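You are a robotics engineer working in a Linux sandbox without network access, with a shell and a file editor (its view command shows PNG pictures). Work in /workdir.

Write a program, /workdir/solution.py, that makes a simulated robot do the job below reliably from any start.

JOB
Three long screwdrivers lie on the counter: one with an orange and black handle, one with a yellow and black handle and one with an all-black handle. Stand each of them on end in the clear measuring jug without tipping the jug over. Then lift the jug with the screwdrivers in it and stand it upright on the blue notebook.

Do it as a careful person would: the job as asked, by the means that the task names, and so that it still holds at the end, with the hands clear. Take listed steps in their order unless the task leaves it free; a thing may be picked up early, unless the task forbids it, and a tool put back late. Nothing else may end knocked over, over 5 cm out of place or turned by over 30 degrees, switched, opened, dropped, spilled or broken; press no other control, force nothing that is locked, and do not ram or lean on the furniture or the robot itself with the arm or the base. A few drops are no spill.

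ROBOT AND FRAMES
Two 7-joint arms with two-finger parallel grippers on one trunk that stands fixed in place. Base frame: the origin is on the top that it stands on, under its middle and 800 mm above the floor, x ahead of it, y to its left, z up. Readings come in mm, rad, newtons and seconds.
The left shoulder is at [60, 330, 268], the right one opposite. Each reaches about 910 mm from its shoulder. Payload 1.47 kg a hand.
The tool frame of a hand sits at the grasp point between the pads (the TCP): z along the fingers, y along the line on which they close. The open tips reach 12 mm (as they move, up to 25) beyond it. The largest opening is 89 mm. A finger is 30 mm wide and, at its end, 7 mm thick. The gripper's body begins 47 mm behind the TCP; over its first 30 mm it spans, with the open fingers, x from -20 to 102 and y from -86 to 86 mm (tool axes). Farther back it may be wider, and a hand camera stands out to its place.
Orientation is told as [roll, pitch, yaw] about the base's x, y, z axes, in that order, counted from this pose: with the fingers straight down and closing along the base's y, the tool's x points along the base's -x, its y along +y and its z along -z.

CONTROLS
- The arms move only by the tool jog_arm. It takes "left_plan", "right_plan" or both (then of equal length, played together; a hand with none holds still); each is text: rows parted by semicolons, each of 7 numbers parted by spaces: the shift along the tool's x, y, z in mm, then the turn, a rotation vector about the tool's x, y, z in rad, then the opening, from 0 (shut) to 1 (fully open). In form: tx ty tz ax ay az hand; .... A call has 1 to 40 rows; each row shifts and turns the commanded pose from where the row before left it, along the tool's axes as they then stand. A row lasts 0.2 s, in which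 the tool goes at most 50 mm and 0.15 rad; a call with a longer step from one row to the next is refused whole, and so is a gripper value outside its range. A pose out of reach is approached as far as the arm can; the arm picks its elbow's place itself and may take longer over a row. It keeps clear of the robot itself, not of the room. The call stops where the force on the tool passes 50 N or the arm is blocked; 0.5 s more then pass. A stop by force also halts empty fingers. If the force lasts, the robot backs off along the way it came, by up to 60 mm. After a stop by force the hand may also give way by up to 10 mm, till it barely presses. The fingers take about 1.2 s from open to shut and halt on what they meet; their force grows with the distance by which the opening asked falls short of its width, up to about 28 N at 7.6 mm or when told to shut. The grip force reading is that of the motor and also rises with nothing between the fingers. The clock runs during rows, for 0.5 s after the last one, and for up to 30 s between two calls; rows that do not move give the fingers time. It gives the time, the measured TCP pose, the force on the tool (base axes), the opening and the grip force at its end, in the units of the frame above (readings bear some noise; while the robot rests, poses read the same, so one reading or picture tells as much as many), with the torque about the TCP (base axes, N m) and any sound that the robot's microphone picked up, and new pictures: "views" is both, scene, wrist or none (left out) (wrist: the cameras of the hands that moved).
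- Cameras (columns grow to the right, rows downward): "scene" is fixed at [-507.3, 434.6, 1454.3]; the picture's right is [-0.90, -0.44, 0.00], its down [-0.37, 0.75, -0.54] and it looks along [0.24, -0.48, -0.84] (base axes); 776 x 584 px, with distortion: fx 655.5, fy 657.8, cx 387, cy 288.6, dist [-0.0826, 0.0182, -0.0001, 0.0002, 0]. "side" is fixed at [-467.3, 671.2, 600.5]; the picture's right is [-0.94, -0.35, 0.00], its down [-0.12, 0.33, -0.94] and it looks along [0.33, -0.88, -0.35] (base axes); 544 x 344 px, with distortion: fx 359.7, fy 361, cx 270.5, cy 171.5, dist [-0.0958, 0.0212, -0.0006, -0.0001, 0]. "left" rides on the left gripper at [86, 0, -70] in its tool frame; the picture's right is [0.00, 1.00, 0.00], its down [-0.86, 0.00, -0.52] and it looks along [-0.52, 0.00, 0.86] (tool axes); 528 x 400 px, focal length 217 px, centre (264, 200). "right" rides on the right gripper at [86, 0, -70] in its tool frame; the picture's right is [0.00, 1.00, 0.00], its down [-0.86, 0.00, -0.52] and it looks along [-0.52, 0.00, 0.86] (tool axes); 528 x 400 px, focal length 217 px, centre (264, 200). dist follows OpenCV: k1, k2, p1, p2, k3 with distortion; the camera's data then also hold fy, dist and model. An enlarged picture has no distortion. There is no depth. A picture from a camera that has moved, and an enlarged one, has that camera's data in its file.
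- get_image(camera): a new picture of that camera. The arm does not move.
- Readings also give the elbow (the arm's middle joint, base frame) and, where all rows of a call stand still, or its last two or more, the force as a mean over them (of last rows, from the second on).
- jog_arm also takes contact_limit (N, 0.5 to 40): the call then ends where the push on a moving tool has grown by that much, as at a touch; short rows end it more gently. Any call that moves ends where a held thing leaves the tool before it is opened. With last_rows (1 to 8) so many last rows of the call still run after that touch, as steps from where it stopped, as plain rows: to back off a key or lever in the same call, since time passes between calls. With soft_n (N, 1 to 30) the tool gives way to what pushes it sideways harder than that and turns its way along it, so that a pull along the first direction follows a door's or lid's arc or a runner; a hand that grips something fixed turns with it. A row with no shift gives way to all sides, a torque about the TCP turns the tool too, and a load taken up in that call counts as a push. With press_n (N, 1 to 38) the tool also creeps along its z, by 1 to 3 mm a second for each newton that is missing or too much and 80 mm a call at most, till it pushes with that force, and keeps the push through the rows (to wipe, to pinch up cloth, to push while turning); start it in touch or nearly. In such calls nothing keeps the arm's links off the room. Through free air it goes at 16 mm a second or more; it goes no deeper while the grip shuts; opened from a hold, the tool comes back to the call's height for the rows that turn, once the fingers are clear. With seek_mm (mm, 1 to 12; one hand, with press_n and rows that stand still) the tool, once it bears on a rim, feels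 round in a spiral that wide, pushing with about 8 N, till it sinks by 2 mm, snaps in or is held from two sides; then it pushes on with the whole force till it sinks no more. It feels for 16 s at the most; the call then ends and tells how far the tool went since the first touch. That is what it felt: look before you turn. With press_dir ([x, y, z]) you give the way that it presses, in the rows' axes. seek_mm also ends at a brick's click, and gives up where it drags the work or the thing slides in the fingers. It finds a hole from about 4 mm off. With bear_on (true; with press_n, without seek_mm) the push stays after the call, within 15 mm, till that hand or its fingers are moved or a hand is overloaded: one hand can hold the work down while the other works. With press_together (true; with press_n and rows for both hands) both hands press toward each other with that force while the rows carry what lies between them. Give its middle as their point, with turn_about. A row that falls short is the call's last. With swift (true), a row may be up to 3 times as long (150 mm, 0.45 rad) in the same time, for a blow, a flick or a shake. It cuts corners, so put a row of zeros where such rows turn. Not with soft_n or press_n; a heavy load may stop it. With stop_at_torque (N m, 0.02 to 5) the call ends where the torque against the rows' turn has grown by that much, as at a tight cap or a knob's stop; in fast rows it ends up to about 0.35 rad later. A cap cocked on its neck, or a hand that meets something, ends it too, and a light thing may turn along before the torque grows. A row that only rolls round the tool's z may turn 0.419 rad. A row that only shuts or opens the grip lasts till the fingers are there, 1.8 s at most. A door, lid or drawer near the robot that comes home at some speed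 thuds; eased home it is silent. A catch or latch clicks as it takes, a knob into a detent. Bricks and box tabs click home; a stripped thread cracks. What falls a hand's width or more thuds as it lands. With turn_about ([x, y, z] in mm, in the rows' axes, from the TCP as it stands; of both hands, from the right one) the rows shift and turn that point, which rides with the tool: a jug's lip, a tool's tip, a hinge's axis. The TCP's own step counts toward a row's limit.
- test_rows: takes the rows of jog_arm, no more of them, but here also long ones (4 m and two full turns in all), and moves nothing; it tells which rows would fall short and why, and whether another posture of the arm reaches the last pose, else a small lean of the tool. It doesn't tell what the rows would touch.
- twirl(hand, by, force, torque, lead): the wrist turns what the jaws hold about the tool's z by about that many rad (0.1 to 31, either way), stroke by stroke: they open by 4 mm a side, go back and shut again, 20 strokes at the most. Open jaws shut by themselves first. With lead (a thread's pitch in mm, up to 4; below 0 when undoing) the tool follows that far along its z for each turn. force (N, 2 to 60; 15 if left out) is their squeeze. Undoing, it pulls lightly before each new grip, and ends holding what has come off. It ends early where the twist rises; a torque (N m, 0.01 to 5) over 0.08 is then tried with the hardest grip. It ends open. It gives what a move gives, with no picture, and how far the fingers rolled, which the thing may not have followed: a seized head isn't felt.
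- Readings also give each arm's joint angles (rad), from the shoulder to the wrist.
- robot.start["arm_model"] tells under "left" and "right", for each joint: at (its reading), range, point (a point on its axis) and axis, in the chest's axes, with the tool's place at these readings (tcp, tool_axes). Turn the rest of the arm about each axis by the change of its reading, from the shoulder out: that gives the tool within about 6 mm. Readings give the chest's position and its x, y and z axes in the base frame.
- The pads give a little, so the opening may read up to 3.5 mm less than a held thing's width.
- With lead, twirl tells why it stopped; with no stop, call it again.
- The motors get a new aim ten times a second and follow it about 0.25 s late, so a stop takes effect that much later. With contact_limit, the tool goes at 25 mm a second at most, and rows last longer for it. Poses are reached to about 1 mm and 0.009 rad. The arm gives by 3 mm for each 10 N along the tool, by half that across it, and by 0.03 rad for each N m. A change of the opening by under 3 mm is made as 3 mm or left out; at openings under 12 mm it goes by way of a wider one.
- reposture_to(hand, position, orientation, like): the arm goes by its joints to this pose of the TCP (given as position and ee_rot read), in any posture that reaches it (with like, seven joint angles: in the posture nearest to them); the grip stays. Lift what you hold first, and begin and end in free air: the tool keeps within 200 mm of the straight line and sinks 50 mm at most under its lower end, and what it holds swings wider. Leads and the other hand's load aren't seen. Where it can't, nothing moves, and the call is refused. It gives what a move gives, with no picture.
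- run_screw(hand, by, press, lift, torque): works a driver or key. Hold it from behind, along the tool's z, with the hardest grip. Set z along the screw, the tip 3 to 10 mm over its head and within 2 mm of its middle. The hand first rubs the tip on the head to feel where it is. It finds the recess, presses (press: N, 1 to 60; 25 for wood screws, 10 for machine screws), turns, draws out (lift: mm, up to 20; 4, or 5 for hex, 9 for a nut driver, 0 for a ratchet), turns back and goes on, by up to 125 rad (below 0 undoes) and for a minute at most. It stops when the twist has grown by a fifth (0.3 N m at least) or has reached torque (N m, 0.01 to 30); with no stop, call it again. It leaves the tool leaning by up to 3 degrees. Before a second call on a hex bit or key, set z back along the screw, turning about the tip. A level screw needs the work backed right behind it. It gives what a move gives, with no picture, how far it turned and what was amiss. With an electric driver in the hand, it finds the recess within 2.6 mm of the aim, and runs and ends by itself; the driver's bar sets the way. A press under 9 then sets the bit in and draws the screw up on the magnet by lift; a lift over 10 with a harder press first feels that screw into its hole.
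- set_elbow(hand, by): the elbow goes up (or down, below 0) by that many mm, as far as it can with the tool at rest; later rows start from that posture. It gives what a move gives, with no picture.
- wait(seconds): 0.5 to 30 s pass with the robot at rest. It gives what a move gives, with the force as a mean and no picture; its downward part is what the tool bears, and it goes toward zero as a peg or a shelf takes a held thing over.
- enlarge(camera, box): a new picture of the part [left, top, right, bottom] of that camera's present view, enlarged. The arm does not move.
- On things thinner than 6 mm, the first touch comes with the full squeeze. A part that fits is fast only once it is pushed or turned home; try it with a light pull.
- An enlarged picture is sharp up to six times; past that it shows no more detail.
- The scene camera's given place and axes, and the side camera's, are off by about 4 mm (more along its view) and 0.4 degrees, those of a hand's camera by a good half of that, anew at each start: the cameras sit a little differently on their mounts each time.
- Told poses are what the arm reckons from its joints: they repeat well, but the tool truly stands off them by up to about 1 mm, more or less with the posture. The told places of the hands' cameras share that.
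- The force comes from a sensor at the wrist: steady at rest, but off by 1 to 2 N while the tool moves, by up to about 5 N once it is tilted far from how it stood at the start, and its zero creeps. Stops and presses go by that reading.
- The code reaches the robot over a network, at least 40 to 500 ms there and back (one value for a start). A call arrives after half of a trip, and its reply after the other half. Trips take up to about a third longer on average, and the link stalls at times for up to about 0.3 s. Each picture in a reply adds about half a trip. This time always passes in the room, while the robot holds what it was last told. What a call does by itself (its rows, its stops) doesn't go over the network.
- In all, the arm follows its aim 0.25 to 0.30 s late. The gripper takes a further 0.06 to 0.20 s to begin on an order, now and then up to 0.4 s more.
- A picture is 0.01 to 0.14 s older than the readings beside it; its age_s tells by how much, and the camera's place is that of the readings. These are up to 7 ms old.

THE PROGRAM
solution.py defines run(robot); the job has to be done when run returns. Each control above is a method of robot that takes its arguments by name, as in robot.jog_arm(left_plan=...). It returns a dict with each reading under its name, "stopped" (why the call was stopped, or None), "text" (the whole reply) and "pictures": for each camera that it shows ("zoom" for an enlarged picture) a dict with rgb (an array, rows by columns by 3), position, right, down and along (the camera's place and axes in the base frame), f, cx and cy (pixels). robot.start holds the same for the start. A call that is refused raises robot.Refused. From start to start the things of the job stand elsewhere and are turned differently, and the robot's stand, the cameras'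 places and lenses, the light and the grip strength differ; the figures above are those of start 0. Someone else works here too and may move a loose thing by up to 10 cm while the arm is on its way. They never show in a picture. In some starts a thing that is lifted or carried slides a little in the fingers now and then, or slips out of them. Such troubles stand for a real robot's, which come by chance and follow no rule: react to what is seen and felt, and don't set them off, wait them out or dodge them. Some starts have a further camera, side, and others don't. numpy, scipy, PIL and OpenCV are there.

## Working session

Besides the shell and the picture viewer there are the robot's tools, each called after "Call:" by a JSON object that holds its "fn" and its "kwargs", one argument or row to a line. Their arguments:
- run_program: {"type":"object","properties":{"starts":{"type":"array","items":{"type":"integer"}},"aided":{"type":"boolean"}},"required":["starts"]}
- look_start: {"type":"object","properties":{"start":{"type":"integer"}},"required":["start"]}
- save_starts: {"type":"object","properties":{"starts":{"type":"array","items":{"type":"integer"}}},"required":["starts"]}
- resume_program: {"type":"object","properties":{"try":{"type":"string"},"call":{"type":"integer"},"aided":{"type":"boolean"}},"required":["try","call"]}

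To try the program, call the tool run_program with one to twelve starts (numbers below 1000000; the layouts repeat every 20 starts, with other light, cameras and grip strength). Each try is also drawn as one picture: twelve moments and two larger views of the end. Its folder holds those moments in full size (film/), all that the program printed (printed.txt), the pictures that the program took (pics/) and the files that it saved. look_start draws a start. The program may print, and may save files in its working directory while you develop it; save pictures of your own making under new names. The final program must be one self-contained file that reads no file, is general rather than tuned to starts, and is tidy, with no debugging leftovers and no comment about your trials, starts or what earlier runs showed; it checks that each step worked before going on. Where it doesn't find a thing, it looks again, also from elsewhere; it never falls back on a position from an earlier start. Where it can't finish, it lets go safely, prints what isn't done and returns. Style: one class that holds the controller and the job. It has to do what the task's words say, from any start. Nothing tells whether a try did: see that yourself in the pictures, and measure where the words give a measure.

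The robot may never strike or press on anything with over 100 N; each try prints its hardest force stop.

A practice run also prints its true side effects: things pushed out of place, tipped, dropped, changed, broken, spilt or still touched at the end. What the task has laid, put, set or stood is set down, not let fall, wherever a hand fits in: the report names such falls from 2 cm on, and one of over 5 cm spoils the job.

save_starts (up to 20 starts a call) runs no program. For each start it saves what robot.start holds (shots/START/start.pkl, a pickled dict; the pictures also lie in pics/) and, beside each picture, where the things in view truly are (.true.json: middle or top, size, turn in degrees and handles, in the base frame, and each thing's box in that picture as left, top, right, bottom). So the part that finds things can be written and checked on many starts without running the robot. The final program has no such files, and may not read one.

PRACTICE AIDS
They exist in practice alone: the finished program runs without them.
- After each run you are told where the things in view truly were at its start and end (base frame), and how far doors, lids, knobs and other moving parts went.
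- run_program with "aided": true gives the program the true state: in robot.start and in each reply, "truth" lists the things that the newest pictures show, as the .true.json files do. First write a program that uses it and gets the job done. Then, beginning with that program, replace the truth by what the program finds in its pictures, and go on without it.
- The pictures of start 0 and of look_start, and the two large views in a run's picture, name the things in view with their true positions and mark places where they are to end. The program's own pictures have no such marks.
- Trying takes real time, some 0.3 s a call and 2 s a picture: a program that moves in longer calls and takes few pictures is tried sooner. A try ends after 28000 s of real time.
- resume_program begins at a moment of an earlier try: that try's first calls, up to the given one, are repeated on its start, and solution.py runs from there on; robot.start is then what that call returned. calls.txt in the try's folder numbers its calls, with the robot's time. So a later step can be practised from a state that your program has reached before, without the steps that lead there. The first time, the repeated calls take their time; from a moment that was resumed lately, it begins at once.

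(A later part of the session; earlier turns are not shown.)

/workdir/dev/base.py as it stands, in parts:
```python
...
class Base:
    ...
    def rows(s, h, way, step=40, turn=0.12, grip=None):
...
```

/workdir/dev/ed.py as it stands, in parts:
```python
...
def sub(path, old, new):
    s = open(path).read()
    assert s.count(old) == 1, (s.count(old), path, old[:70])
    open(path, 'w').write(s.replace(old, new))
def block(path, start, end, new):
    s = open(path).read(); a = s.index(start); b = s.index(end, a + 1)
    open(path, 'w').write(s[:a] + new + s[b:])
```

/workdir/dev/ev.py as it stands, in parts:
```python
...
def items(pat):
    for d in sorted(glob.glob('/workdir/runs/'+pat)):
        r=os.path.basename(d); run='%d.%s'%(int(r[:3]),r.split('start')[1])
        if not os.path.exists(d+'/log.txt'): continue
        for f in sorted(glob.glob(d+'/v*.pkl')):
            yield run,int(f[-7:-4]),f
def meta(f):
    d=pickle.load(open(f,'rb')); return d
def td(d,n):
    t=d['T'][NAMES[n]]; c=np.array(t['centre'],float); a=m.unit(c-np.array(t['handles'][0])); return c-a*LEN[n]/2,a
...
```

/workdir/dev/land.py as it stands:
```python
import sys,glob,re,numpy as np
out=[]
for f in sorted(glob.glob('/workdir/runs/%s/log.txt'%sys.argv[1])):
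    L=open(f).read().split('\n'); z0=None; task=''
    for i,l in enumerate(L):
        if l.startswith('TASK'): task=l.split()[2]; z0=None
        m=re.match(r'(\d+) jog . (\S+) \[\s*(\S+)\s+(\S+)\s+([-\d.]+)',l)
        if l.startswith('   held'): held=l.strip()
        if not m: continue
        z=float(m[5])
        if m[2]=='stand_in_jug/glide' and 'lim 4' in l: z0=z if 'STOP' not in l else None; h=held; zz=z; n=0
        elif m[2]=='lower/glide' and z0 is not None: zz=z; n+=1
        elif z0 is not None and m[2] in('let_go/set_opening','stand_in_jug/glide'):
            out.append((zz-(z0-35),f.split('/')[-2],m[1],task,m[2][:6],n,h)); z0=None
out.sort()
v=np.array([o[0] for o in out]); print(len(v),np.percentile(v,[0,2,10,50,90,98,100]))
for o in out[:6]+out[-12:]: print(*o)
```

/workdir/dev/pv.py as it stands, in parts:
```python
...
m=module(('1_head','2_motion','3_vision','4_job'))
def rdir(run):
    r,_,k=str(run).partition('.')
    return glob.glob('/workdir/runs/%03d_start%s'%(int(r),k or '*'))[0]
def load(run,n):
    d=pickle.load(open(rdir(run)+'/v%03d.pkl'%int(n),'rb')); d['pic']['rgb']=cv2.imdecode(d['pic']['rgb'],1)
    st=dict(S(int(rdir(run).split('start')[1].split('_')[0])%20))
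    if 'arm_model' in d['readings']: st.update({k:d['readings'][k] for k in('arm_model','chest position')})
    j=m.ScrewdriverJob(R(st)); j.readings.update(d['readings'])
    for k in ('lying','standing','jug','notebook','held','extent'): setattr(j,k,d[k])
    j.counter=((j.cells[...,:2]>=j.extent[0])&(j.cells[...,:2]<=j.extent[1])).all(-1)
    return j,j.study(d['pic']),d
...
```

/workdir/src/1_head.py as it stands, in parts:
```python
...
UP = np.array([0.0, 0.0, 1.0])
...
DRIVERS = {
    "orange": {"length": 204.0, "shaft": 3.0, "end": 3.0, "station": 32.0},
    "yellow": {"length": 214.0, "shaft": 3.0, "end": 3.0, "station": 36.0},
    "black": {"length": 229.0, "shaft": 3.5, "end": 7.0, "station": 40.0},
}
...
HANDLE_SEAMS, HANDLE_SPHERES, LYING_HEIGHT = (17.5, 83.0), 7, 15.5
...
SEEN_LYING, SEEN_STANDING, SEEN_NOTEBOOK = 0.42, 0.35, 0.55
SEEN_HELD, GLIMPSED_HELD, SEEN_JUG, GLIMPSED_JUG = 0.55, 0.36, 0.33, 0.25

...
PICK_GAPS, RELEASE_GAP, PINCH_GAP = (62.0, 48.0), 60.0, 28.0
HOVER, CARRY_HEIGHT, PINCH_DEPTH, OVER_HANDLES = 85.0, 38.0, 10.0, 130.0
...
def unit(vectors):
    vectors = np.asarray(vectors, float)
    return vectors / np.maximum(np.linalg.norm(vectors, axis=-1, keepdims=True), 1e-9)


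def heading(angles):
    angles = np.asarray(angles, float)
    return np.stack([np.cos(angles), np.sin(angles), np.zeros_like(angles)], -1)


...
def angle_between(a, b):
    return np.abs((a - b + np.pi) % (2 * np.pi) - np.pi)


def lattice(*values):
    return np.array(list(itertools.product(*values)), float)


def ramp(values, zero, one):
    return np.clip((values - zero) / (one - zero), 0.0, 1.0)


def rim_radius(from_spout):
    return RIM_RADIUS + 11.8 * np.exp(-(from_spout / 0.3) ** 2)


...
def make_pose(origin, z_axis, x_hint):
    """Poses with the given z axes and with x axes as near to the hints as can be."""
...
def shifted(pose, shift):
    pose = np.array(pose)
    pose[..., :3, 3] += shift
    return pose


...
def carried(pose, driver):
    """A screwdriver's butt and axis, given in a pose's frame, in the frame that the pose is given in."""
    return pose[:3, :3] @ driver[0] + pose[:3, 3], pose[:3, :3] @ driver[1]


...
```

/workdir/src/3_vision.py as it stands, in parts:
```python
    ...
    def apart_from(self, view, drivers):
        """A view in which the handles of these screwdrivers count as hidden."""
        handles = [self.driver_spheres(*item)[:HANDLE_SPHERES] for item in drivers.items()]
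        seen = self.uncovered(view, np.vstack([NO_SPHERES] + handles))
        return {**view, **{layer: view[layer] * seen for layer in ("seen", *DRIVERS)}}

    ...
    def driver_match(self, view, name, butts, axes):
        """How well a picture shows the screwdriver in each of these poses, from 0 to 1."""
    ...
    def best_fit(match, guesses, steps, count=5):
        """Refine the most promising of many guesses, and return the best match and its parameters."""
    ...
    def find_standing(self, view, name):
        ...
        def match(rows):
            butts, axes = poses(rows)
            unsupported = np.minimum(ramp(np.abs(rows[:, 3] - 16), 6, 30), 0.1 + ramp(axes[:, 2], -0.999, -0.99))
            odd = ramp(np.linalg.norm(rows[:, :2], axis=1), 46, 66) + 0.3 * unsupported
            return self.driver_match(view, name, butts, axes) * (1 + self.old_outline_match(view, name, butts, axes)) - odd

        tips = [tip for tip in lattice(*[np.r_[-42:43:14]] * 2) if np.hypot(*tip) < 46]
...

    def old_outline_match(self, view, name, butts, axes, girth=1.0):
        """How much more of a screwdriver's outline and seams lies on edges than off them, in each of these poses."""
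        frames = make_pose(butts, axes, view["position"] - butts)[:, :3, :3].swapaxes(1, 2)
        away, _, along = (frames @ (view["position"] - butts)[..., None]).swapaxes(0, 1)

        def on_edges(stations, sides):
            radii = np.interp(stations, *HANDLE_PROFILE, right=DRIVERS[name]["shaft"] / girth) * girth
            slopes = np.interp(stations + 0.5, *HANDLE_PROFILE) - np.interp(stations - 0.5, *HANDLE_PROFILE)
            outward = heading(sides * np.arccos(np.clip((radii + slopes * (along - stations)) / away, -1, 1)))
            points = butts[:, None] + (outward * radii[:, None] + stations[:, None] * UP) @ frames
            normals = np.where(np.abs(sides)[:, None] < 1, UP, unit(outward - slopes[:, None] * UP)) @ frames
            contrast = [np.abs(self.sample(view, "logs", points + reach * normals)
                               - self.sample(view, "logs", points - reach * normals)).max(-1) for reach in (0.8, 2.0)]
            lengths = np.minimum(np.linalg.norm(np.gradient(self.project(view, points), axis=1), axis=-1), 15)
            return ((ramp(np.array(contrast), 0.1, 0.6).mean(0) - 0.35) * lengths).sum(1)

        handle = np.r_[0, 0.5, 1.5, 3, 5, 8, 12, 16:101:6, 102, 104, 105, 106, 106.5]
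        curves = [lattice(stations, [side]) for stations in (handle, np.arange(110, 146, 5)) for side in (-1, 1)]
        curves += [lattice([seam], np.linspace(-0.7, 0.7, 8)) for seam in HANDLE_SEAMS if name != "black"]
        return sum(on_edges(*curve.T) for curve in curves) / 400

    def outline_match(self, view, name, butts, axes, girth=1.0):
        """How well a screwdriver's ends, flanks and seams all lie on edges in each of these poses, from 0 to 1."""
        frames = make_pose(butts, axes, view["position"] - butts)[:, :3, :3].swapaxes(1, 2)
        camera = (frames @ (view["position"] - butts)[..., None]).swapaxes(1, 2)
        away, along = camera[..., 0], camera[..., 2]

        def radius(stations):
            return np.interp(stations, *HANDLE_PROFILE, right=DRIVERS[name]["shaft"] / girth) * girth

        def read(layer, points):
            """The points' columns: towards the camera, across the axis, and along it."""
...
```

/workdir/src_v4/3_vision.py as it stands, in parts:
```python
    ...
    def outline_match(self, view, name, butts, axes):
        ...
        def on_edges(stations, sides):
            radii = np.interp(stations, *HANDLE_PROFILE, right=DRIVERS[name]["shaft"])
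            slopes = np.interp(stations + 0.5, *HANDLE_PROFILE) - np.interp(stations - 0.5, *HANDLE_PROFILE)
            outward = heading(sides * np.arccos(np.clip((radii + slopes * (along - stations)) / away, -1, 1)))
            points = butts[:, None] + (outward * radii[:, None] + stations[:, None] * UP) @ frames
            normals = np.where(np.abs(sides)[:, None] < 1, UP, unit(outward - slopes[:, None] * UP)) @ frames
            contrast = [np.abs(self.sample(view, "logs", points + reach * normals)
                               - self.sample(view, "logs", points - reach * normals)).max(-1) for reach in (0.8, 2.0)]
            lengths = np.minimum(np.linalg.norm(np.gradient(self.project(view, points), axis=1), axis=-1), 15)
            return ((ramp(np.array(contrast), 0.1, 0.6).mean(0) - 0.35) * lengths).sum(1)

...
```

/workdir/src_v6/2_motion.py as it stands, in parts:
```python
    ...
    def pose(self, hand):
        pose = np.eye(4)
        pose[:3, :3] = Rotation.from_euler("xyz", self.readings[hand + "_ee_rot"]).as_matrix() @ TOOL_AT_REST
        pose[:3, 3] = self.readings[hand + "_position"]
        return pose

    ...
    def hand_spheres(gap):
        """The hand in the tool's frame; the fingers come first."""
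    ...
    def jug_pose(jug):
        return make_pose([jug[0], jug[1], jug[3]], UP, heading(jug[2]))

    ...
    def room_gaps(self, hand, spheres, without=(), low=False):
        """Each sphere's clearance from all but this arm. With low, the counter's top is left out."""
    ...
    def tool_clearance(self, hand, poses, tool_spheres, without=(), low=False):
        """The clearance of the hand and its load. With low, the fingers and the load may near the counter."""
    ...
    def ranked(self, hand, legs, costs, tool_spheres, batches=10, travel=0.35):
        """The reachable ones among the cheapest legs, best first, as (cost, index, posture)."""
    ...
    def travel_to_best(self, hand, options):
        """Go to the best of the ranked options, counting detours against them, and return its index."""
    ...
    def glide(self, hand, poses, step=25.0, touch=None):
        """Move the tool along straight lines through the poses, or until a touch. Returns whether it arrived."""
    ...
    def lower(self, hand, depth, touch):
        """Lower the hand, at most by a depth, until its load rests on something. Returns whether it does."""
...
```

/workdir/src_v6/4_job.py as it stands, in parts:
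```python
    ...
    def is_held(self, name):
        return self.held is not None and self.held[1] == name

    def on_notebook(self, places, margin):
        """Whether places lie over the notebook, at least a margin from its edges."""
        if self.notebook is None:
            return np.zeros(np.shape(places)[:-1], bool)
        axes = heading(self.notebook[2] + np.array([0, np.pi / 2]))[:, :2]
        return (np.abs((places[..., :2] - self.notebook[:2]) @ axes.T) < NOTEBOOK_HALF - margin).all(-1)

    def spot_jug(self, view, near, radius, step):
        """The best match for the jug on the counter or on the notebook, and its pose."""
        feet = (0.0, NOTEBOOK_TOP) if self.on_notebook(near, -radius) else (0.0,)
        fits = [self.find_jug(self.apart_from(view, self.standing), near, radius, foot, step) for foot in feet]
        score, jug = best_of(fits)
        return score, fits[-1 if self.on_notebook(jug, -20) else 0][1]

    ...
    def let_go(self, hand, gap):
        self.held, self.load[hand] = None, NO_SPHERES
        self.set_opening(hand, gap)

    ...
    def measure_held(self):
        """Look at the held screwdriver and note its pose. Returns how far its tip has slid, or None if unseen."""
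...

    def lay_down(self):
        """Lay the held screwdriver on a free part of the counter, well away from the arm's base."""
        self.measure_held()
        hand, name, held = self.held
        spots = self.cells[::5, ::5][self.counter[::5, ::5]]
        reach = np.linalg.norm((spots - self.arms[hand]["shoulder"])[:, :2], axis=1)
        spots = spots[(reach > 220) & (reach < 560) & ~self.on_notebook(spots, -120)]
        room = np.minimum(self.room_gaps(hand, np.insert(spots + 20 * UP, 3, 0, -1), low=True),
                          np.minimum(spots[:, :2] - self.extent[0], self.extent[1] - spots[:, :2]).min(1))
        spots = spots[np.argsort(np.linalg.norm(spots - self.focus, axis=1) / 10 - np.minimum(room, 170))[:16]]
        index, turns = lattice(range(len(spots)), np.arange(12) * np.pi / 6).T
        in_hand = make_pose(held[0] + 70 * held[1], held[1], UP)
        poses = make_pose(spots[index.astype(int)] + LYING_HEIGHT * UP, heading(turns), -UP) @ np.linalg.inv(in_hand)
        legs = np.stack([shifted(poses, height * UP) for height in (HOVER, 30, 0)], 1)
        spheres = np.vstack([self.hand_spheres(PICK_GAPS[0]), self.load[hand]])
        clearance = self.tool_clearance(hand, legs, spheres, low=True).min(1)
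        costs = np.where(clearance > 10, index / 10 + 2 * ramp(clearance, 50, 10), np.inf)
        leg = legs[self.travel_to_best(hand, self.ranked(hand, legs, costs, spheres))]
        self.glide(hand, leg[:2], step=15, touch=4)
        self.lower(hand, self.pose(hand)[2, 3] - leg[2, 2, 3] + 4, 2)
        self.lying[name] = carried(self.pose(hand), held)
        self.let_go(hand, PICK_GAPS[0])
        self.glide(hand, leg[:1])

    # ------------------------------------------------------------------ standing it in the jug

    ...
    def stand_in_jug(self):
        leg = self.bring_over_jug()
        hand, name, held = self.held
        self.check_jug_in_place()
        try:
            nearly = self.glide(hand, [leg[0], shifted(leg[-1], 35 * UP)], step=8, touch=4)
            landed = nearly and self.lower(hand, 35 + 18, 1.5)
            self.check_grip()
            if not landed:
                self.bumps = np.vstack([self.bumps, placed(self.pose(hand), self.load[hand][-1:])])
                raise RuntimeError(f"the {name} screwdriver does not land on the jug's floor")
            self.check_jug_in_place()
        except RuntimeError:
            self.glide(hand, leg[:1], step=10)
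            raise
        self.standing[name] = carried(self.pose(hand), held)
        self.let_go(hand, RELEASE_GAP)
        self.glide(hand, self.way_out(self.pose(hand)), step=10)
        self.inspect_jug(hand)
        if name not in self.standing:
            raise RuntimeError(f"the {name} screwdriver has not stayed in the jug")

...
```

```bash
cd /workdir && cat > dev/sv.py <<'E'
from ev import *
import types
def mk(kind,k=1.,c=0.):
    def f(self, view, name):
        length, middle = m.DRIVERS[name]["length"], self.jug_pose(self.jug)[:3, 3] + m.JUG_FLOOR * m.UP
        def poses(rows):
            tips = middle + np.insert(rows[..., :2], 2, 0, -1)
            radii = m.rim_radius(m.angle_between(rows[..., 2:3], self.jug[2] + np.pi)) - rows[..., 3:]
            axes = m.unit(tips - middle - m.heading(rows[..., 2]) * radii - (m.JUG_HEIGHT - m.JUG_FLOOR) * m.UP)
            return tips - length * axes, axes
        def match(rows):
            butts, axes = poses(rows)
            unsupported = np.minimum(m.ramp(np.abs(rows[:, 3] - 16), 6, 30), 0.1 + m.ramp(axes[:, 2], -0.999, -0.99))
            odd = m.ramp(np.linalg.norm(rows[:, :2], axis=1), 46, 66) + 0.3 * unsupported
            dm=self.driver_match(view, name, butts, axes)
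            if kind=='old': dm=dm*(1 + self.old_outline_match(view, name, butts, axes))
            if kind=='new': dm=dm*(c+k*self.outline_match(view, name, butts, axes))
            return dm - odd
        tips = [tip for tip in m.lattice(*[np.r_[-42:43:14]] * 2) if np.hypot(*tip) < 46]
        rests = m.lattice(np.arange(72) * np.pi / 36, (11, 18, 30))
        guesses = np.array([(*tip, *rest) for tip in tips for rest in rests])
        score, row = self.best_fit(match, guesses, (5, 5, 0.05, 2.5))
        return score, poses(row)
    return f
VAR={'old':mk('old'),'none':mk('none'),'n.7':mk('new',1,.7),'n.3':mk('new',2,.3)}
if __name__=='__main__':
    part=int(sys.argv[1]); out=[]; i=0
    for run,n,f in items('01[3-8]*'):
        d=meta(f)
        if d['why']!=['inspect_jug','close_up'] or not d['T']: continue
        i+=1
        if i%2!=part: continue
        j,v,d=load(run,n); sc,jug=j.spot_jug(v,j.jug,25,1.)
        if sc>.33: j.jug=jug
        found={}
        tr={nm:td(d,nm) for nm in m.DRIVERS if NAMES[nm] in d['T']}
        inj={nm for nm,(B,A) in tr.items() if np.linalg.norm((B+LEN[nm]*A)[:2]-j.jug[:2])<60 and (B+LEN[nm]*A)[2]<50 and A[2]<-.7}
        if not inj: continue
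        for nm in m.DRIVERS:
            if j.is_held(nm): continue
            vv=j.apart_from(v,found); r={}
            for k,fn in VAR.items():
                sc,dr=fn(j,vv,nm)
                e=(np.linalg.norm(tr[nm][0]+50*tr[nm][1]-dr[0]-50*dr[1]),np.linalg.norm((tr[nm][0]+LEN[nm]*(tr[nm][1]-dr[1])-dr[0])[:2])) if nm in inj else (0,0)
                r[k]=(sc,*e)
            if nm in inj: found[nm]=tr[nm]
            out.append((run,n,nm,nm in inj,r))
        pickle.dump(out,open('/workdir/my/sv%d.pkl'%part,'wb'))
E
cd dev && export OMP_NUM_THREADS=1 OPENBLAS_NUM_THREADS=1 && (time timeout 560 python sv.py 0 > ../my/sv0.txt 2>&1 & timeout 560 python sv.py 1 > ../my/sv1.txt 2>&1; wait); cat ../my/sv?.txt
cat > svr.py <<'E'
import pickle,numpy as np
o=sum((pickle.load(open('/workdir/my/sv%d.pkl'%i,'rb')) for i in (0,1)),[])
for nm in('orange','yellow','black'):
  for k in o[0][4]:
    p=np.array([x[4][k] for x in o if x[2]==nm and x[3]]); n=np.array([x[4][k][0] for x in o if x[2]==nm and not x[3]])
    good=p[:,1]<10
    print(nm,k,len(p),'bad',(~good).sum(),'grip',np.percentile(p[:,1],[50,90]).round(1),'tip',np.percentile(p[:,2],[50,90]).round(1),'good score',np.percentile(p[good,0],[0,5,20,50]).round(2),'bad score',np.sort(p[~good,0])[-4:].round(2),'neg',len(n),np.sort(n)[-4:].round(2))
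E
python svr.py
```

```text
orange old 74 bad 0 grip [3.2 5.6] tip [ 9.9 14.1] good score [0.38 0.45 0.52 0.64] bad score [] neg 37 [0.55 0.59 0.64 0.75]
orange none 74 bad 0 grip [3.9 6.5] tip [10.9 18.4] good score [0.32 0.39 0.45 0.5 ] bad score [] neg 37 [0.46 0.48 0.5  0.55]
orange n.7 74 bad 0 grip [3.2 5.4] tip [ 9.9 15.2] good score [0.34 0.44 0.52 0.61] bad score [] neg 37 [0.56 0.58 0.64 0.71]
orange n.3 74 bad 0 grip [3.3 5.1] tip [ 9.6 15. ] good score [0.33 0.46 0.58 0.67] bad score [] neg 37 [0.66 0.67 0.75 0.83]
yellow old 99 bad 4 grip [3.2 5.5] tip [12.  15.9] good score [0.39 0.45 0.58 0.65] bad score [0.32 0.46 0.47 0.61] neg 12 [0.17 0.19 0.24 0.48]
yellow none 99 bad 5 grip [3.4 7. ] tip [13.8 21.2] good score [0.34 0.4  0.46 0.52] bad score [0.37 0.38 0.45 0.49] neg 12 [0.19 0.21 0.24 0.4 ]
yellow n.7 99 bad 5 grip [3.2 5.9] tip [12.7 18.3] good score [0.35 0.43 0.56 0.63] bad score [0.39 0.43 0.43 0.62] neg 12 [0.18 0.19 0.22 0.46]
yellow n.3 99 bad 4 grip [3.5 6. ] tip [12.2 17. ] good score [0.28 0.46 0.62 0.71] bad score [0.25 0.29 0.36 0.71] neg 12 [0.12 0.12 0.18 0.49]
black old 88 bad 25 grip [ 6.5 36.3] tip [12.7 28.8] good score [0.2  0.29 0.4  0.54] bad score [0.66 0.67 0.77 0.84] neg 22 [0.3  0.32 0.56 0.6 ]
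black none 88 bad 29 grip [ 6.9 53. ] tip [19.8 40.1] good score [0.21 0.31 0.4  0.49] bad score [0.52 0.53 0.55 0.6 ] neg 22 [0.31 0.36 0.5  0.54]
black n.7 88 bad 26 grip [ 6.5 28.5] tip [12.9 28.2] good score [0.18 0.29 0.37 0.54] bad score [0.7  0.7  0.77 0.79] neg 22 [0.28 0.34 0.57 0.58]
black n.3 88 bad 25 grip [ 6.6 21.1] tip [12.8 25.3] good score [0.19 0.27 0.35 0.57] bad score [0.82 0.85 0.9  0.96] neg 22 [0.25 0.31 0.59 0.62]
real	9m20.017s
user	9m9.439s
sys	0m0.580s
```

```bash
cd /workdir/dev && cat > svr2.py <<'E'
from ev import *
o=sum((pickle.load(open('/workdir/my/sv%d.pkl'%i,'rb')) for i in (0,1)),[])
for x in o:
    r=x[4]['n.7']
    if (not x[3] and r[0]>.3) or (x[3] and r[1]>10 and r[0]>.33):
        d=meta(rdir(x[0])+'/v%03d.pkl'%x[1]); nm=x[2]
        B,A=td(d,nm) if NAMES[nm] in d['T'] else (np.zeros(3),np.zeros(3))
        print(x[:4],np.round(r,2),np.round(x[4]['old'],2),'believed standing' if nm in d['standing'] else 'lying' if nm in d['lying'] else 'unknown','fresh' if NAMES[nm] in d['fresh'] else 'stale','tip',(B+LEN[nm]*A-[*d['jug'][:2],0]).round(),A.round(2))
E
python svr2.py
```

```text
('13.23', 138, 'black', True) [ 0.7  11.76  9.01] [ 0.66 12.36  8.78] believed standing fresh tip [-39.  -5.   7.] [-0.49 -0.09 -0.87]
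('13.23', 175, 'black', True) [ 0.7  10.21 13.02] [ 0.77 10.13 12.92] believed standing fresh tip [-32. -27.  20.] [-0.38 -0.31 -0.87]
('13.24', 137, 'black', True) [ 0.33 10.2   0.59] [ 0.35  3.4  12.34] believed standing fresh tip [-25. -42.  25.] [-0.12 -0.54 -0.83]
('13.36', 74, 'black', True) [ 0.48 14.62 20.77] [ 0.44  6.93 22.41] believed standing fresh tip [17. 11.  5.] [-0.13 -0.06 -0.99]
('17.25', 95, 'orange', False) [0.51 0.   0.  ] [0.52 0.   0.  ] believed standing fresh tip [ 16. -16. 254.] [ 0.    0.12 -0.99]
('17.25', 107, 'black', True) [ 0.34 16.67 26.28] [ 0.35 32.27 25.32] believed standing fresh tip [33. 29.  5.] [ 0.03  0.03 -1.  ]
('17.25', 125, 'black', True) [ 0.79 11.33  5.8 ] [0.81 9.72 6.57] believed standing fresh tip [34. 34. 10.] [ 0.47  0.13 -0.87]
('17.28', 156, 'black', True) [ 0.77 11.18  2.57] [ 0.84 10.11  2.29] believed standing fresh tip [-19.  23.  22.] [-0.32  0.25 -0.91]
('17.33', 93, 'black', False) [0.57 0.   0.  ] [0.6 0.  0. ] believed standing fresh tip [  3. -18. 228.] [-0.03  0.09 -1.  ]
('17.37', 185, 'yellow', True) [ 0.62 10.97  9.97] [ 0.61 10.29  7.13] believed standing fresh tip [ 3. 25.  4.] [ 0.13 -0.05 -0.99]
('17.38', 90, 'orange', False) [0.52 0.   0.  ] [0.52 0.   0.  ] believed standing fresh tip [-19.  19. 250.] [-0.05 -0.09 -0.99]
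('17.38', 90, 'black', True) [ 0.53 18.49 22.36] [ 0.57 18.94 22.57] believed standing fresh tip [-9. -7.  6.] [ 0.    0.28 -0.96]
('18.20', 56, 'black', True) [ 0.4  28.59 30.4 ] [ 0.38 31.93  9.53] believed standing fresh tip [-13.   4.   5.] [ 0.03 -0.03 -1.  ]
('18.20', 103, 'yellow', True) [ 0.43 11.99 11.73] [ 0.46 16.52  7.17] believed standing fresh tip [ -1. -22.   8.] [ 0.33 -0.17 -0.93]
('18.20', 180, 'black', True) [ 0.35 93.33 27.72] [ 0.37 93.01 27.64] believed standing fresh tip [-9. 11.  6.] [ 0.15 -0.16 -0.98]
('13.21', 65, 'orange', False) [0.71 0.   0.  ] [0.75 0.   0.  ] believed standing fresh tip [  2.   9. 236.] [-0.02 -0.09 -1.  ]
('13.23', 152, 'black', True) [ 0.61 11.08 13.67] [ 0.64 12.31 13.35] believed standing fresh tip [-40.  -4.   7.] [-0.49 -0.09 -0.87]
('13.26', 67, 'black', False) [0.58 0.   0.  ] [0.56 0.   0.  ] believed standing fresh tip [ -3.  30. 236.] [-0.01 -0.04 -1.  ]
('13.26', 168, 'orange', False) [0.56 0.   0.  ] [0.55 0.   0.  ] believed standing fresh tip [-32.   0. 249.] [ 0.02  0.   -1.  ]
('13.36', 105, 'black', True) [ 0.42 13.36 24.22] [ 0.4   5.38 16.69] believed standing fresh tip [17. 11.  5.] [-0.13 -0.06 -0.99]
('17.22', 96, 'orange', False) [0.58 0.   0.  ] [0.59 0.   0.  ] believed standing fresh tip [-19.  -8. 252.] [ 0.09  0.   -1.  ]
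('17.28', 88, 'black', True) [ 0.45 13.64  1.82] [0.43 9.87 4.12] believed standing fresh tip [ -4. -14.  10.] [-0.21 -0.31 -0.93]
('17.29', 100, 'orange', False) [0.64 0.   0.  ] [0.64 0.   0.  ] believed standing fresh tip [-11.  -9. 232.] [ 0.05  0.07 -1.  ]
('17.29', 100, 'black', False) [0.34 0.   0.  ] [0.32 0.   0.  ] lying fresh tip [-265.  207.   -1.] [-0.99  0.15 -0.09]
('17.33', 125, 'orange', False) [0.56 0.   0.  ] [0.54 0.   0.  ] believed standing fresh tip [ 11.   2. 250.] [-0.07 -0.12 -0.99]
('17.38', 62, 'yellow', False) [0.46 0.   0.  ] [0.48 0.   0.  ] believed standing fresh tip [ 13.  11. 251.] [-0.12  0.03 -0.99]
('17.38', 99, 'black', True) [ 0.52 17.79 20.21] [ 0.54  4.74 28.72] believed standing fresh tip [-9. -8.  6.] [ 0.    0.28 -0.96]
('18.20', 106, 'yellow', True) [ 0.43 10.05 13.27] [ 0.47 10.88 13.31] believed standing fresh tip [  2. -20.   8.] [ 0.33 -0.17 -0.93]
('18.20', 159, 'yellow', True) [ 0.39 15.   22.79] [ 0.44  4.26 24.77] believed standing fresh tip [  1. -21.   8.] [ 0.33 -0.18 -0.93]
('18.20', 177, 'black', True) [ 0.36 96.2  40.37] [  0.4  100.6   40.06] believed standing fresh tip [-8. 10.  6.] [ 0.15 -0.16 -0.98]
```

```bash
cd /workdir && python dev/land.py '01[3-9]*'; cat dev/ed.py; cat dev/fakeall.sh; cat dev/build.sh
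```

```text
89 [-1.   -0.24  2.    5.    8.   19.68 35.  ]
-1.0 019_start46 160 orange let_go 1 held 153 0.85 flip +1 slant 101 tip change 3 along 0
-1.0 019_start48 30 black let_go 1 held 23 0.84 flip +1 slant 54 tip change 1 along -0
0.0 017_start28 46 black let_go 1 held 39 0.84 flip +1 slant 54 tip change 2 along 1
1.0 013_start26 31 yellow let_go 1 held 24 0.78 flip +1 slant 102 tip change 1 along -0
1.0 017_start22 31 yellow let_go 1 held 24 1.08 flip +1 slant 88 tip change 3 along -0
2.0 017_start25 56 black let_go 1 held 49 0.75 flip +1 slant 54 tip change 2 along -1
7.0 019_start50 98 black let_go 1 held 91 0.85 flip +1 slant 85 tip change 4 along 1
8.0 017_start30 92 black let_go 1 held 85 0.65 flip +1 slant 101 tip change 2 along -0
8.0 019_start44 31 yellow let_go 1 held 24 1.11 flip +1 slant 60 tip change 4 along 2
8.0 019_start48 67 yellow let_go 1 held 60 0.93 flip +1 slant 99 tip change 1 along -0
9.0 013_start26 161 orange let_go 1 held 154 0.97 flip +1 slant 86 tip change 0 along 0
9.0 019_start48 105 orange let_go 2 held 97 1.04 flip +1 slant 81 tip change 1 along -1
10.0 019_start45 61 black let_go 1 held 54 0.76 flip +1 slant 61 tip change 7 along 0
10.0 019_start45 94 orange let_go 1 held 87 1.02 flip +1 slant 82 tip change 2 along 0
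12.0 013_start24 99 orange let_go 2 held 91 1.00 flip +1 slant 88 tip change 2 along -0
18.0 017_start38 85 orange let_go 1 held 78 0.95 flip +1 slant 87 tip change 1 along 1
25.0 019_start46 201 yellow let_go 2 held 193 1.01 flip +1 slant 70 tip change 3 along -0
35.0 019_start41 28 yellow stand_ 1 held 22 0.76 flip +1 slant 85 tip change 3 along -0
H, M, V, J = ('/workdir/src/%s.py' % n for n in ('1_head', '2_motion', '3_vision', '4_job'))
def sub(path, old, new):
    s = open(path).read()
    assert s.count(old) == 1, (s.count(old), path, old[:70])
    open(path, 'w').write(s.replace(old, new))
def block(path, start, end, new):
    s = open(path).read(); a = s.index(start); b = s.index(end, a + 1)
    open(path, 'w').write(s[:a] + new + s[b:])
cd /workdir; export OMP_NUM_THREADS=1; (python dev/fake.py 0 1 2 3 4 5 6 7 8 9 > /tmp/f1.txt 2>&1 & python dev/fake.py 10 11 12 13 14 15 16 17 18 19 > /tmp/f2.txt 2>&1; wait); cat /tmp/f1.txt /tmp/f2.txt | sed -E 's/ +opts +/ /; s/ cost / /; s/ moves ([0-9]+) \(.*/ m\1/; s/bring_over_jug/S/; s/pick_up/P/; s/park/K/; s/move_jug/J/' | tr -s ' ' | tr '\n' '|' | sed 's/start/\nstart/g'
cd /workdir; cat src/1_head.py src/2_motion.py src/3_vision.py src/4_job.py src/5_tail.py > solution.py
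if [ "$1" = dev ]; then cat dev/devtail.py >> solution.py; fi
python -c "import ast;ast.parse(open('/workdir/solution.py').read())" && wc -l solution.py
```

```bash
cd /workdir && cat > /tmp/e1.py <<'E'
import sys; sys.path.insert(0,'/workdir/dev')
from ed import *
sub(V,'''            return self.driver_match(view, name, butts, axes) * (1 + self.old_outline_match(view, name, butts, axes)) - odd
''','''            return self.driver_match(view, name, butts, axes) * (1 + self.edge_gain(view, name, butts, axes)) - odd
''')
sub(V,'''    def old_outline_match(self, view, name, butts, axes, girth=1.0):
        """How much more of a screwdriver's outline and seams lies on edges than off them, in each of these poses."""
''','''    def edge_gain(self, view, name, butts, axes):
        """How much more of a distant screwdriver's outline lies on edges than off them, in each of these poses."""
''')
sub(V,'''right=DRIVERS[name]["shaft"] / girth) * girth
            slopes''','''right=DRIVERS[name]["shaft"])
            slopes''')
sub(V,'''    def outline_match(self, view, name, butts, axes, girth=1.0):
        """How well a screwdriver's ends, flanks and seams all lie on edges in each of these poses, from 0 to 1."""
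''','''    def outline_match(self, view, name, butts, axes, girth):
        """How well a near screwdriver's ends, flanks and seams all lie on edges in each of these poses, from 0 to 1."""
''')
sub(H,'SEEN_HELD, GLIMPSED_HELD, SEEN_JUG, GLIMPSED_JUG = 0.55, 0.36, 0.33, 0.25','SEEN_HELD, GLIMPSED_HELD, SEEN_JUG, GLIMPSED_JUG = 0.46, 0.34, 0.33, 0.25')
sub(J,'''            if not landed:
''','''            if not landed or self.pose(hand)[2, 3] - leg[-1, 2, 3] > 15:
''')
block(J,'''    def lay_down(self):''','''    # ------------------------------------------------------------------ standing it''','''    def free_spots(self, hand):
        """The roomiest places on the counter that are well away from the arm's base, best first."""
        spots = self.cells[::5, ::5][self.counter[::5, ::5]]
        reach = np.linalg.norm((spots - self.arms[hand]["shoulder"])[:, :2], axis=1)
        spots = spots[(reach > 220) & (reach < 560) & ~self.on_notebook(spots, -120)]
        room = np.minimum(self.room_gaps(hand, np.insert(spots + 20 * UP, 3, 0, -1), low=True),
                          np.minimum(spots[:, :2] - self.extent[0], self.extent[1] - spots[:, :2]).min(1))
        return spots[np.argsort(np.linalg.norm(spots - self.focus, axis=1) / 10 - np.minimum(room, 170))[:16]]

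    def lay_down(self):
        """Lay the held screwdriver on a free spot; if it hangs askew, the counter may turn it back in the pads."""
        self.measure_held()
        hand, name, (butt, axis) = self.held
        spots = self.free_spots(hand)
        ranks, turns, pivots = lattice(range(len(spots)), np.arange(12) * np.pi / 6, (0, 0.25, -0.25, 0.5, -0.5)).T
        axes = np.cos(pivots)[:, None] * axis + np.sin(pivots)[:, None] * np.cross([0, 1, 0], axis)
        in_hand = make_pose(butt - (butt @ axis) * axis + 35 * axes, axes, UP)
        poses = make_pose(spots[ranks.astype(int)] + LYING_HEIGHT * UP, heading(turns), -UP) @ np.linalg.inv(in_hand)
        hovers = HOVER + 170 * np.abs(pivots)[:, None]
        legs = np.stack([shifted(poses, height * UP) for height in (hovers, 30, 0)], 1)
        spheres = np.vstack([self.hand_spheres(PICK_GAPS[0]), self.load[hand]])
        clearance = self.tool_clearance(hand, legs, spheres, low=True).min(1)
        costs = np.where(clearance > 10, ranks / 10 + 2 * ramp(clearance, 50, 10) + 12 * np.abs(pivots), np.inf)
        leg = legs[self.travel_to_best(hand, self.ranked(hand, legs, costs, spheres))]
        self.glide(hand, leg[:2], step=15, touch=4)
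        self.lower(hand, self.pose(hand)[2, 3] - leg[2, 2, 3] + 4, 2)
        self.lying[name] = carried(self.pose(hand), (butt, axis))
        self.let_go(hand, PICK_GAPS[0])
        self.glide(hand, leg[:1])

''')
E
python /tmp/e1.py && bash dev/build.sh dev && awk 'length>120' src/*.py; grep -n "SETBACK\|TASK\|held\|plan lay" runs/019_start46/log.txt | head -90
```

```text
1635 solution.py
1:TASK survey  0
3:TASK handle_driver yellow 0
26:SETBACK RuntimeError('the yellow screwdriver is not well between the fingers')
27:TASK handle_driver yellow 19
47:   held 37 0.54 flip +1 slant 120 tip change 58 along -5
49:   held 39 0.66 flip +1 slant 135 tip change 0 along -0
50:   plan lay_down 0 []
51:SETBACK RuntimeError('the left arm finds no way')
52:TASK handle_driver yellow 39
61:   held 47 0.47 flip +1 slant 135 tip change 115 along -32
63:   held 49 0.45 flip +1 slant 135 tip change 115 along -33
64:   plan lay_down 0 []
65:SETBACK RuntimeError('the left arm finds no way')
66:TASK handle_driver yellow 49
68:   held 51 0.45 flip +1 slant 135 tip change 3 along -3
69:   plan lay_down 0 []
70:SETBACK RuntimeError('the left arm finds no way')
71:TASK handle_driver yellow 51
79:   held 58 0.51 flip +1 slant 135 tip change 0 along 0
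81:   held 60 0.53 flip +1 slant 135 tip change 0 along -0
82:   plan lay_down 0 []
83:SETBACK RuntimeError('the left arm finds no way')
84:TASK handle_driver yellow 60
92:   held 67 0.55 flip +1 slant 135 tip change 2 along -1
94:   held 69 0.55 flip +1 slant 135 tip change 1 along 1
95:   plan lay_down 0 []
96:SETBACK RuntimeError('the left arm finds no way')
97:TASK handle_driver yellow 69
99:   held 71 0.51 flip +1 slant 134 tip change 3 along 1
100:   plan lay_down 0 []
101:SETBACK RuntimeError('the left arm finds no way')
102:TASK handle_driver yellow 71
110:   held 78 0.47 flip +1 slant 136 tip change 9 along 7
112:   held 80 0.49 flip +1 slant 134 tip change 18 along -1
113:   plan lay_down 0 []
114:SETBACK RuntimeError('the left arm finds no way')
115:TASK handle_driver yellow 80
126:   held 90 0.51 flip +1 slant 130 tip change 46 along -8
128:   held 92 0.60 flip +1 slant 116 tip change 0 along -0
129:   plan lay_down 33 [1.5, 1.7, 1.8]
137:SETBACK RuntimeError('the yellow screwdriver has to be taken anew')
138:TASK handle_driver black 99
159:   held 118 0.76 flip +1 slant 62 tip change 17 along 6
164:   held 122 0.90 flip +1 slant 56 tip change 2 along 0
180:TASK handle_driver orange 135
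195:   held 149 0.78 flip +1 slant 105 tip change 12 along 7
200:   held 153 0.85 flip +1 slant 101 tip change 3 along 0
219:TASK handle_driver yellow 168
241:   held 188 0.93 flip +1 slant 72 tip change 4 along 2
247:   held 193 1.01 flip +1 slant 70 tip change 3 along -0
275:TASK handle_jug  214
```

```bash
cd /workdir && cp -r src src_v7 && timeout 560 bash dev/fakeall.sh | cut -c1-260; cat dev/faults.py
```

```text
start 0| P r 40 1.3 m3| S r 40 1.9 m2| P r 40 0.6 m3| S r 38 1.6 m3| P r 40 1.2 m1| S r 40 3.7 m1| J r 36 5.2 m2|Done.| time 10 moves 30 len 42|
start 1| P r 11 2.8 m1| S r 28 6.4 m3| P r 40 0.5 m1| S r 33 2.6 m3| P r 25 0.8 m1| S r 39 2.0 m2| J r 25 1.7 m2|Done.| time 10 moves 25 len 37|
start 2| K r 113 1.6 m1| P l 30 4.0 m4| S l 32 2.0 m3| P l 40 0.3 m1| S l 38 1.5 m2| P l 40 0.6 m1| S l 38 2.9 m2| J l 40 0.2 m1|Done.| time 12 moves 28 len 32|
start 3| P l 48 6.5 m1| S l 40 1.1 m2| K r 40 0.9 m1| P l 21 2.4 m2| lay_down l 36 1.1 m1|Setback: the yellow screwdriver has to be taken anew.| P l 27 2.1 m3| S l 38 2.2 m2| P l 40 1.6 m1| S l 19 4.7 m2| J l 23 1.0 m1|Done.| time 14 moves 28 len 40|
start 4| K r 113 1.7 m1| P l 40 0.6 m3| S l 40 1.1 m2| P l 6 3.0 m2| S l 31 2.1 m2| P l 40 1.8 m1| S l 29 5.6 m2| J l 40 0.6 m1|Done.| time 11 moves 29 len 37|
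start 5| P r 40 1.2 m1| S r 40 1.2 m2| P r 40 0.5 m1| S r 40 1.2 m3| P r 40 1.6 m2| S r 40 2.1 m3| J r 26 1.2 m2|Done.| time 10 moves 26 len 40|
start 6| K r 40 1.3 m2| P l 40 1.6 m2| S l 38 3.4 m2| P l 40 0.5 m3| S l 39 1.0 m3| P l 4 5.1 m2| lay_down l 40 1.0 m2|Setback: the orange screwdriver has to be taken anew.| P l 40 0.3 m1| S l 36 3.6 m2| J l 38 0.9 m1|Done.| time 10 moves 32 len 44|
start 7| K r 40 0.9 m2| P l 18 6.4 m2| lay_down l 35 1.2 m2|Setback: the yellow screwdriver has to be taken anew.| P l 39 3.2 m2| S l 40 1.8 m3| P l 31 1.0 m3| S l 38 1.2 m2| P l 40 0.4 m1| S l 40 1.7 m4| J l 33 0.8 m1|Done.| time 11 moves 37 len 49|
start 8| P l 40 0.7 m2| S l 40 1.1 m4| K r 112 1.7 m1| P l 17 2.1 m2| S l 34 1.0 m2| P l 40 1.7 m2| S l 36 2.4 m3| J l 24 1.7 m1|Done.| time 10 moves 30 len 45|
start 9| P l 38 1.2 m1| S l 40 1.4 m3| K r 113 1.8 m1| P l 39 1.1 m3| S l 34 1.1 m2| P l 40 1.1 m1| S l 40 1.7 m3| J l 22 2.1 m1|Done.| time 10 moves 26 len 38|
start 10| K r 40 0.8 m2| P l 32 2.4 m3| S l 40 1.4 m4| P l 40 1.1 m2| S l 40 1.5 m2| P l 33 1.6 m1| S l 36 1.4 m2| J l 38 0.3 m1|Done.| time 12 moves 28 len 38|
start 11| P l 37 1.0 m1| S l 37 1.2 m2| K r 40 0.6 m1| P l 32 1.1 m3| S l 37 1.9 m2| P l 38 1.1 m2| S l 27 1.2 m3| J l 39 0.2 m1|Done.| time 11 moves 26 len 34|
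start 12| P l 37 1.3 m1| S l 40 1.7 m2| P l 37 0.9 m1| S l 39 1.3 m2| K r 40 0.8 m2| P l 39 1.5 m4| S l 36 2.7 m2| J l 40 1.4 m1|Done.| time 11 moves 25 len 29|
start 13| P l 10 2.9 m1| S l 32 3.4 m3| P l 40 0.6 m3| S l 34 1.2 m3| K r 113 1.8 m1| P l 39 2.9 m2| S l 38 2.2 m4| J l 40 0.2 m1|Done.| time 11 moves 28 len 38|
start 14| P l 38 0.5 m3| S l 40 1.0 m3| K r 113 1.7 m1| P l 40 0.8 m3| S l 40 1.4 m2| P l 40 0.8 m4| S l 39 1.2 m1| J l 36 0.4 m1|Done.| time 11 moves 28 len 39|
start 15| P l 40 0.6 m3| S l 40 1.1 m3| P l 40 0.6 m2| S l 30 1.4 m3| K r 40 1.3 m1| P l 39 0.5 m1| S l 33 1.6 m1| J l 37 0.3 m1|Done.| time 13 moves 27 len 38|
start 16| K r 40 1.1 m2| P l 34 1.2 m2| S l 39 3.7 m2| P l 40 0.6 m2| S l 37 1.3 m2| P l 39 1.2 m2| S l 40 1.0 m3| J l 39 0.3 m1|Done.| time 10 moves 26 len 40|
start 17| K r 40 1.1 m2| P l 13 2.4 m2| S l 35 3.4 m2| P l 31 1.9 m3| S l 40 2.5 m4| P l 25 0.9 m2| S l 35 1.2 m3| J l 40 0.4 m1|Done.| time 11 moves 31 len 41|
start 18| K r 40 1.1 m2| P l 39 1.4 m1| S l 39 1.8 m2| P l 40 0.6 m2| S l 39 1.6 m1| P l 37 1.1 m2| S l 30 2.7 m3| J l 19 1.4 m1|Done.| time 10 moves 26 len 38|
start 19| K r 40 1.1 m2| P l 40 0.9 m3| S l 40 1.2 m2| P l 40 0.6 m2| S l 40 1.2 m3| P l 40 0.5 m2| S l 40 1.7 m3| J l 38 0.3 m1|Done.| time 10 moves 29 len 37|


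class Faulty(Dev):
    def __init__(s, robot):
        super().__init__(robot)
        s.rng = np.random.default_rng(int(abs(robot.start['left_position'][0] * 1000 + robot.start['right_position'][1] * 10)))
        s.todo = {'jugdrop'} | {f for f in ('jugshift', 'jugshift2', 'nbshift', 'onnb') if s.rng.random() < .45}
        s.when = s.rng.integers(3); print('faults', sorted(s.todo), s.when)

    def fire(s, f):
        if f in s.todo:
            s.todo.remove(f); return True

    def off(s):
        return s.rng.uniform(35, 95) * heading(s.rng.uniform(0, 7))

    def stand_in_jug(s):
        if len(s.standing) == s.when and s.fire('jugshift'):
            o = s.off(); s.log('FAULT jugshift', o); s.set_jug(s.jug + np.r_[o, 0], turn=False)
        if len(s.standing) == (s.when + 1) % 3 and s.fire('onnb'):
            hand, name, held = s.held; turns = np.arange(24) * np.pi / 12
            poses = make_pose(np.r_[s.notebook[:2], 29] - 30 * heading(turns), heading(turns), -UP) @ np.linalg.inv(make_pose(held[0] + 70 * held[1], held[1], UP))
            legs = np.stack([shifted(poses, h * UP) for h in (85, 0)], 1); sp = s.tool_spheres(hand)
            c = np.where(s.tool_clearance(hand, legs, sp, low=True).min(1) > 20, 0., np.inf); o = s.ranked(hand, legs, c, sp)
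            if o:
                s.log('FAULT onnb'); leg = legs[s.travel_to_best(hand, o)]; s.glide(hand, [shifted(leg[1], 12 * UP)], step=8, touch=3)
                s.let_go(hand, 60.); s.glide(hand, leg[:1]); raise RuntimeError('fault: put on notebook')
        super().stand_in_jug()

    def move_jug(s, hand):
        if s.fire('jugshift2'):
            o = s.off(); s.log('FAULT jugshift2', o); s.set_jug(s.jug + np.r_[o, 0], turn=False)
        elif s.fire('nbshift'):
            o = s.off(); s.log('FAULT nbshift', o); s.notebook = s.notebook + o
        super().move_jug(hand)

    def glide(s, hand, poses, step=25., touch=None):
        if step == 12 and sys._getframe(1).f_code.co_name == 'carry_jug' and 'nbshift' not in s.todo and s.fire('jugdrop'):
            k = s.rng.integers(1, len(poses) + 1); s.log('FAULT jugdrop', k, len(poses)); super().glide(hand, poses[:k], step)
            s.set_opening(hand, 12.); s.set_opening(hand, 0.); return False
        return super().glide(hand, poses, step, touch)


def run(robot):
    t = time.time(); job = Faulty(robot); job.run(); print('calls', job.n, 'clock', job.readings['clock'], 'real %.0f' % (time.time() - t))
```

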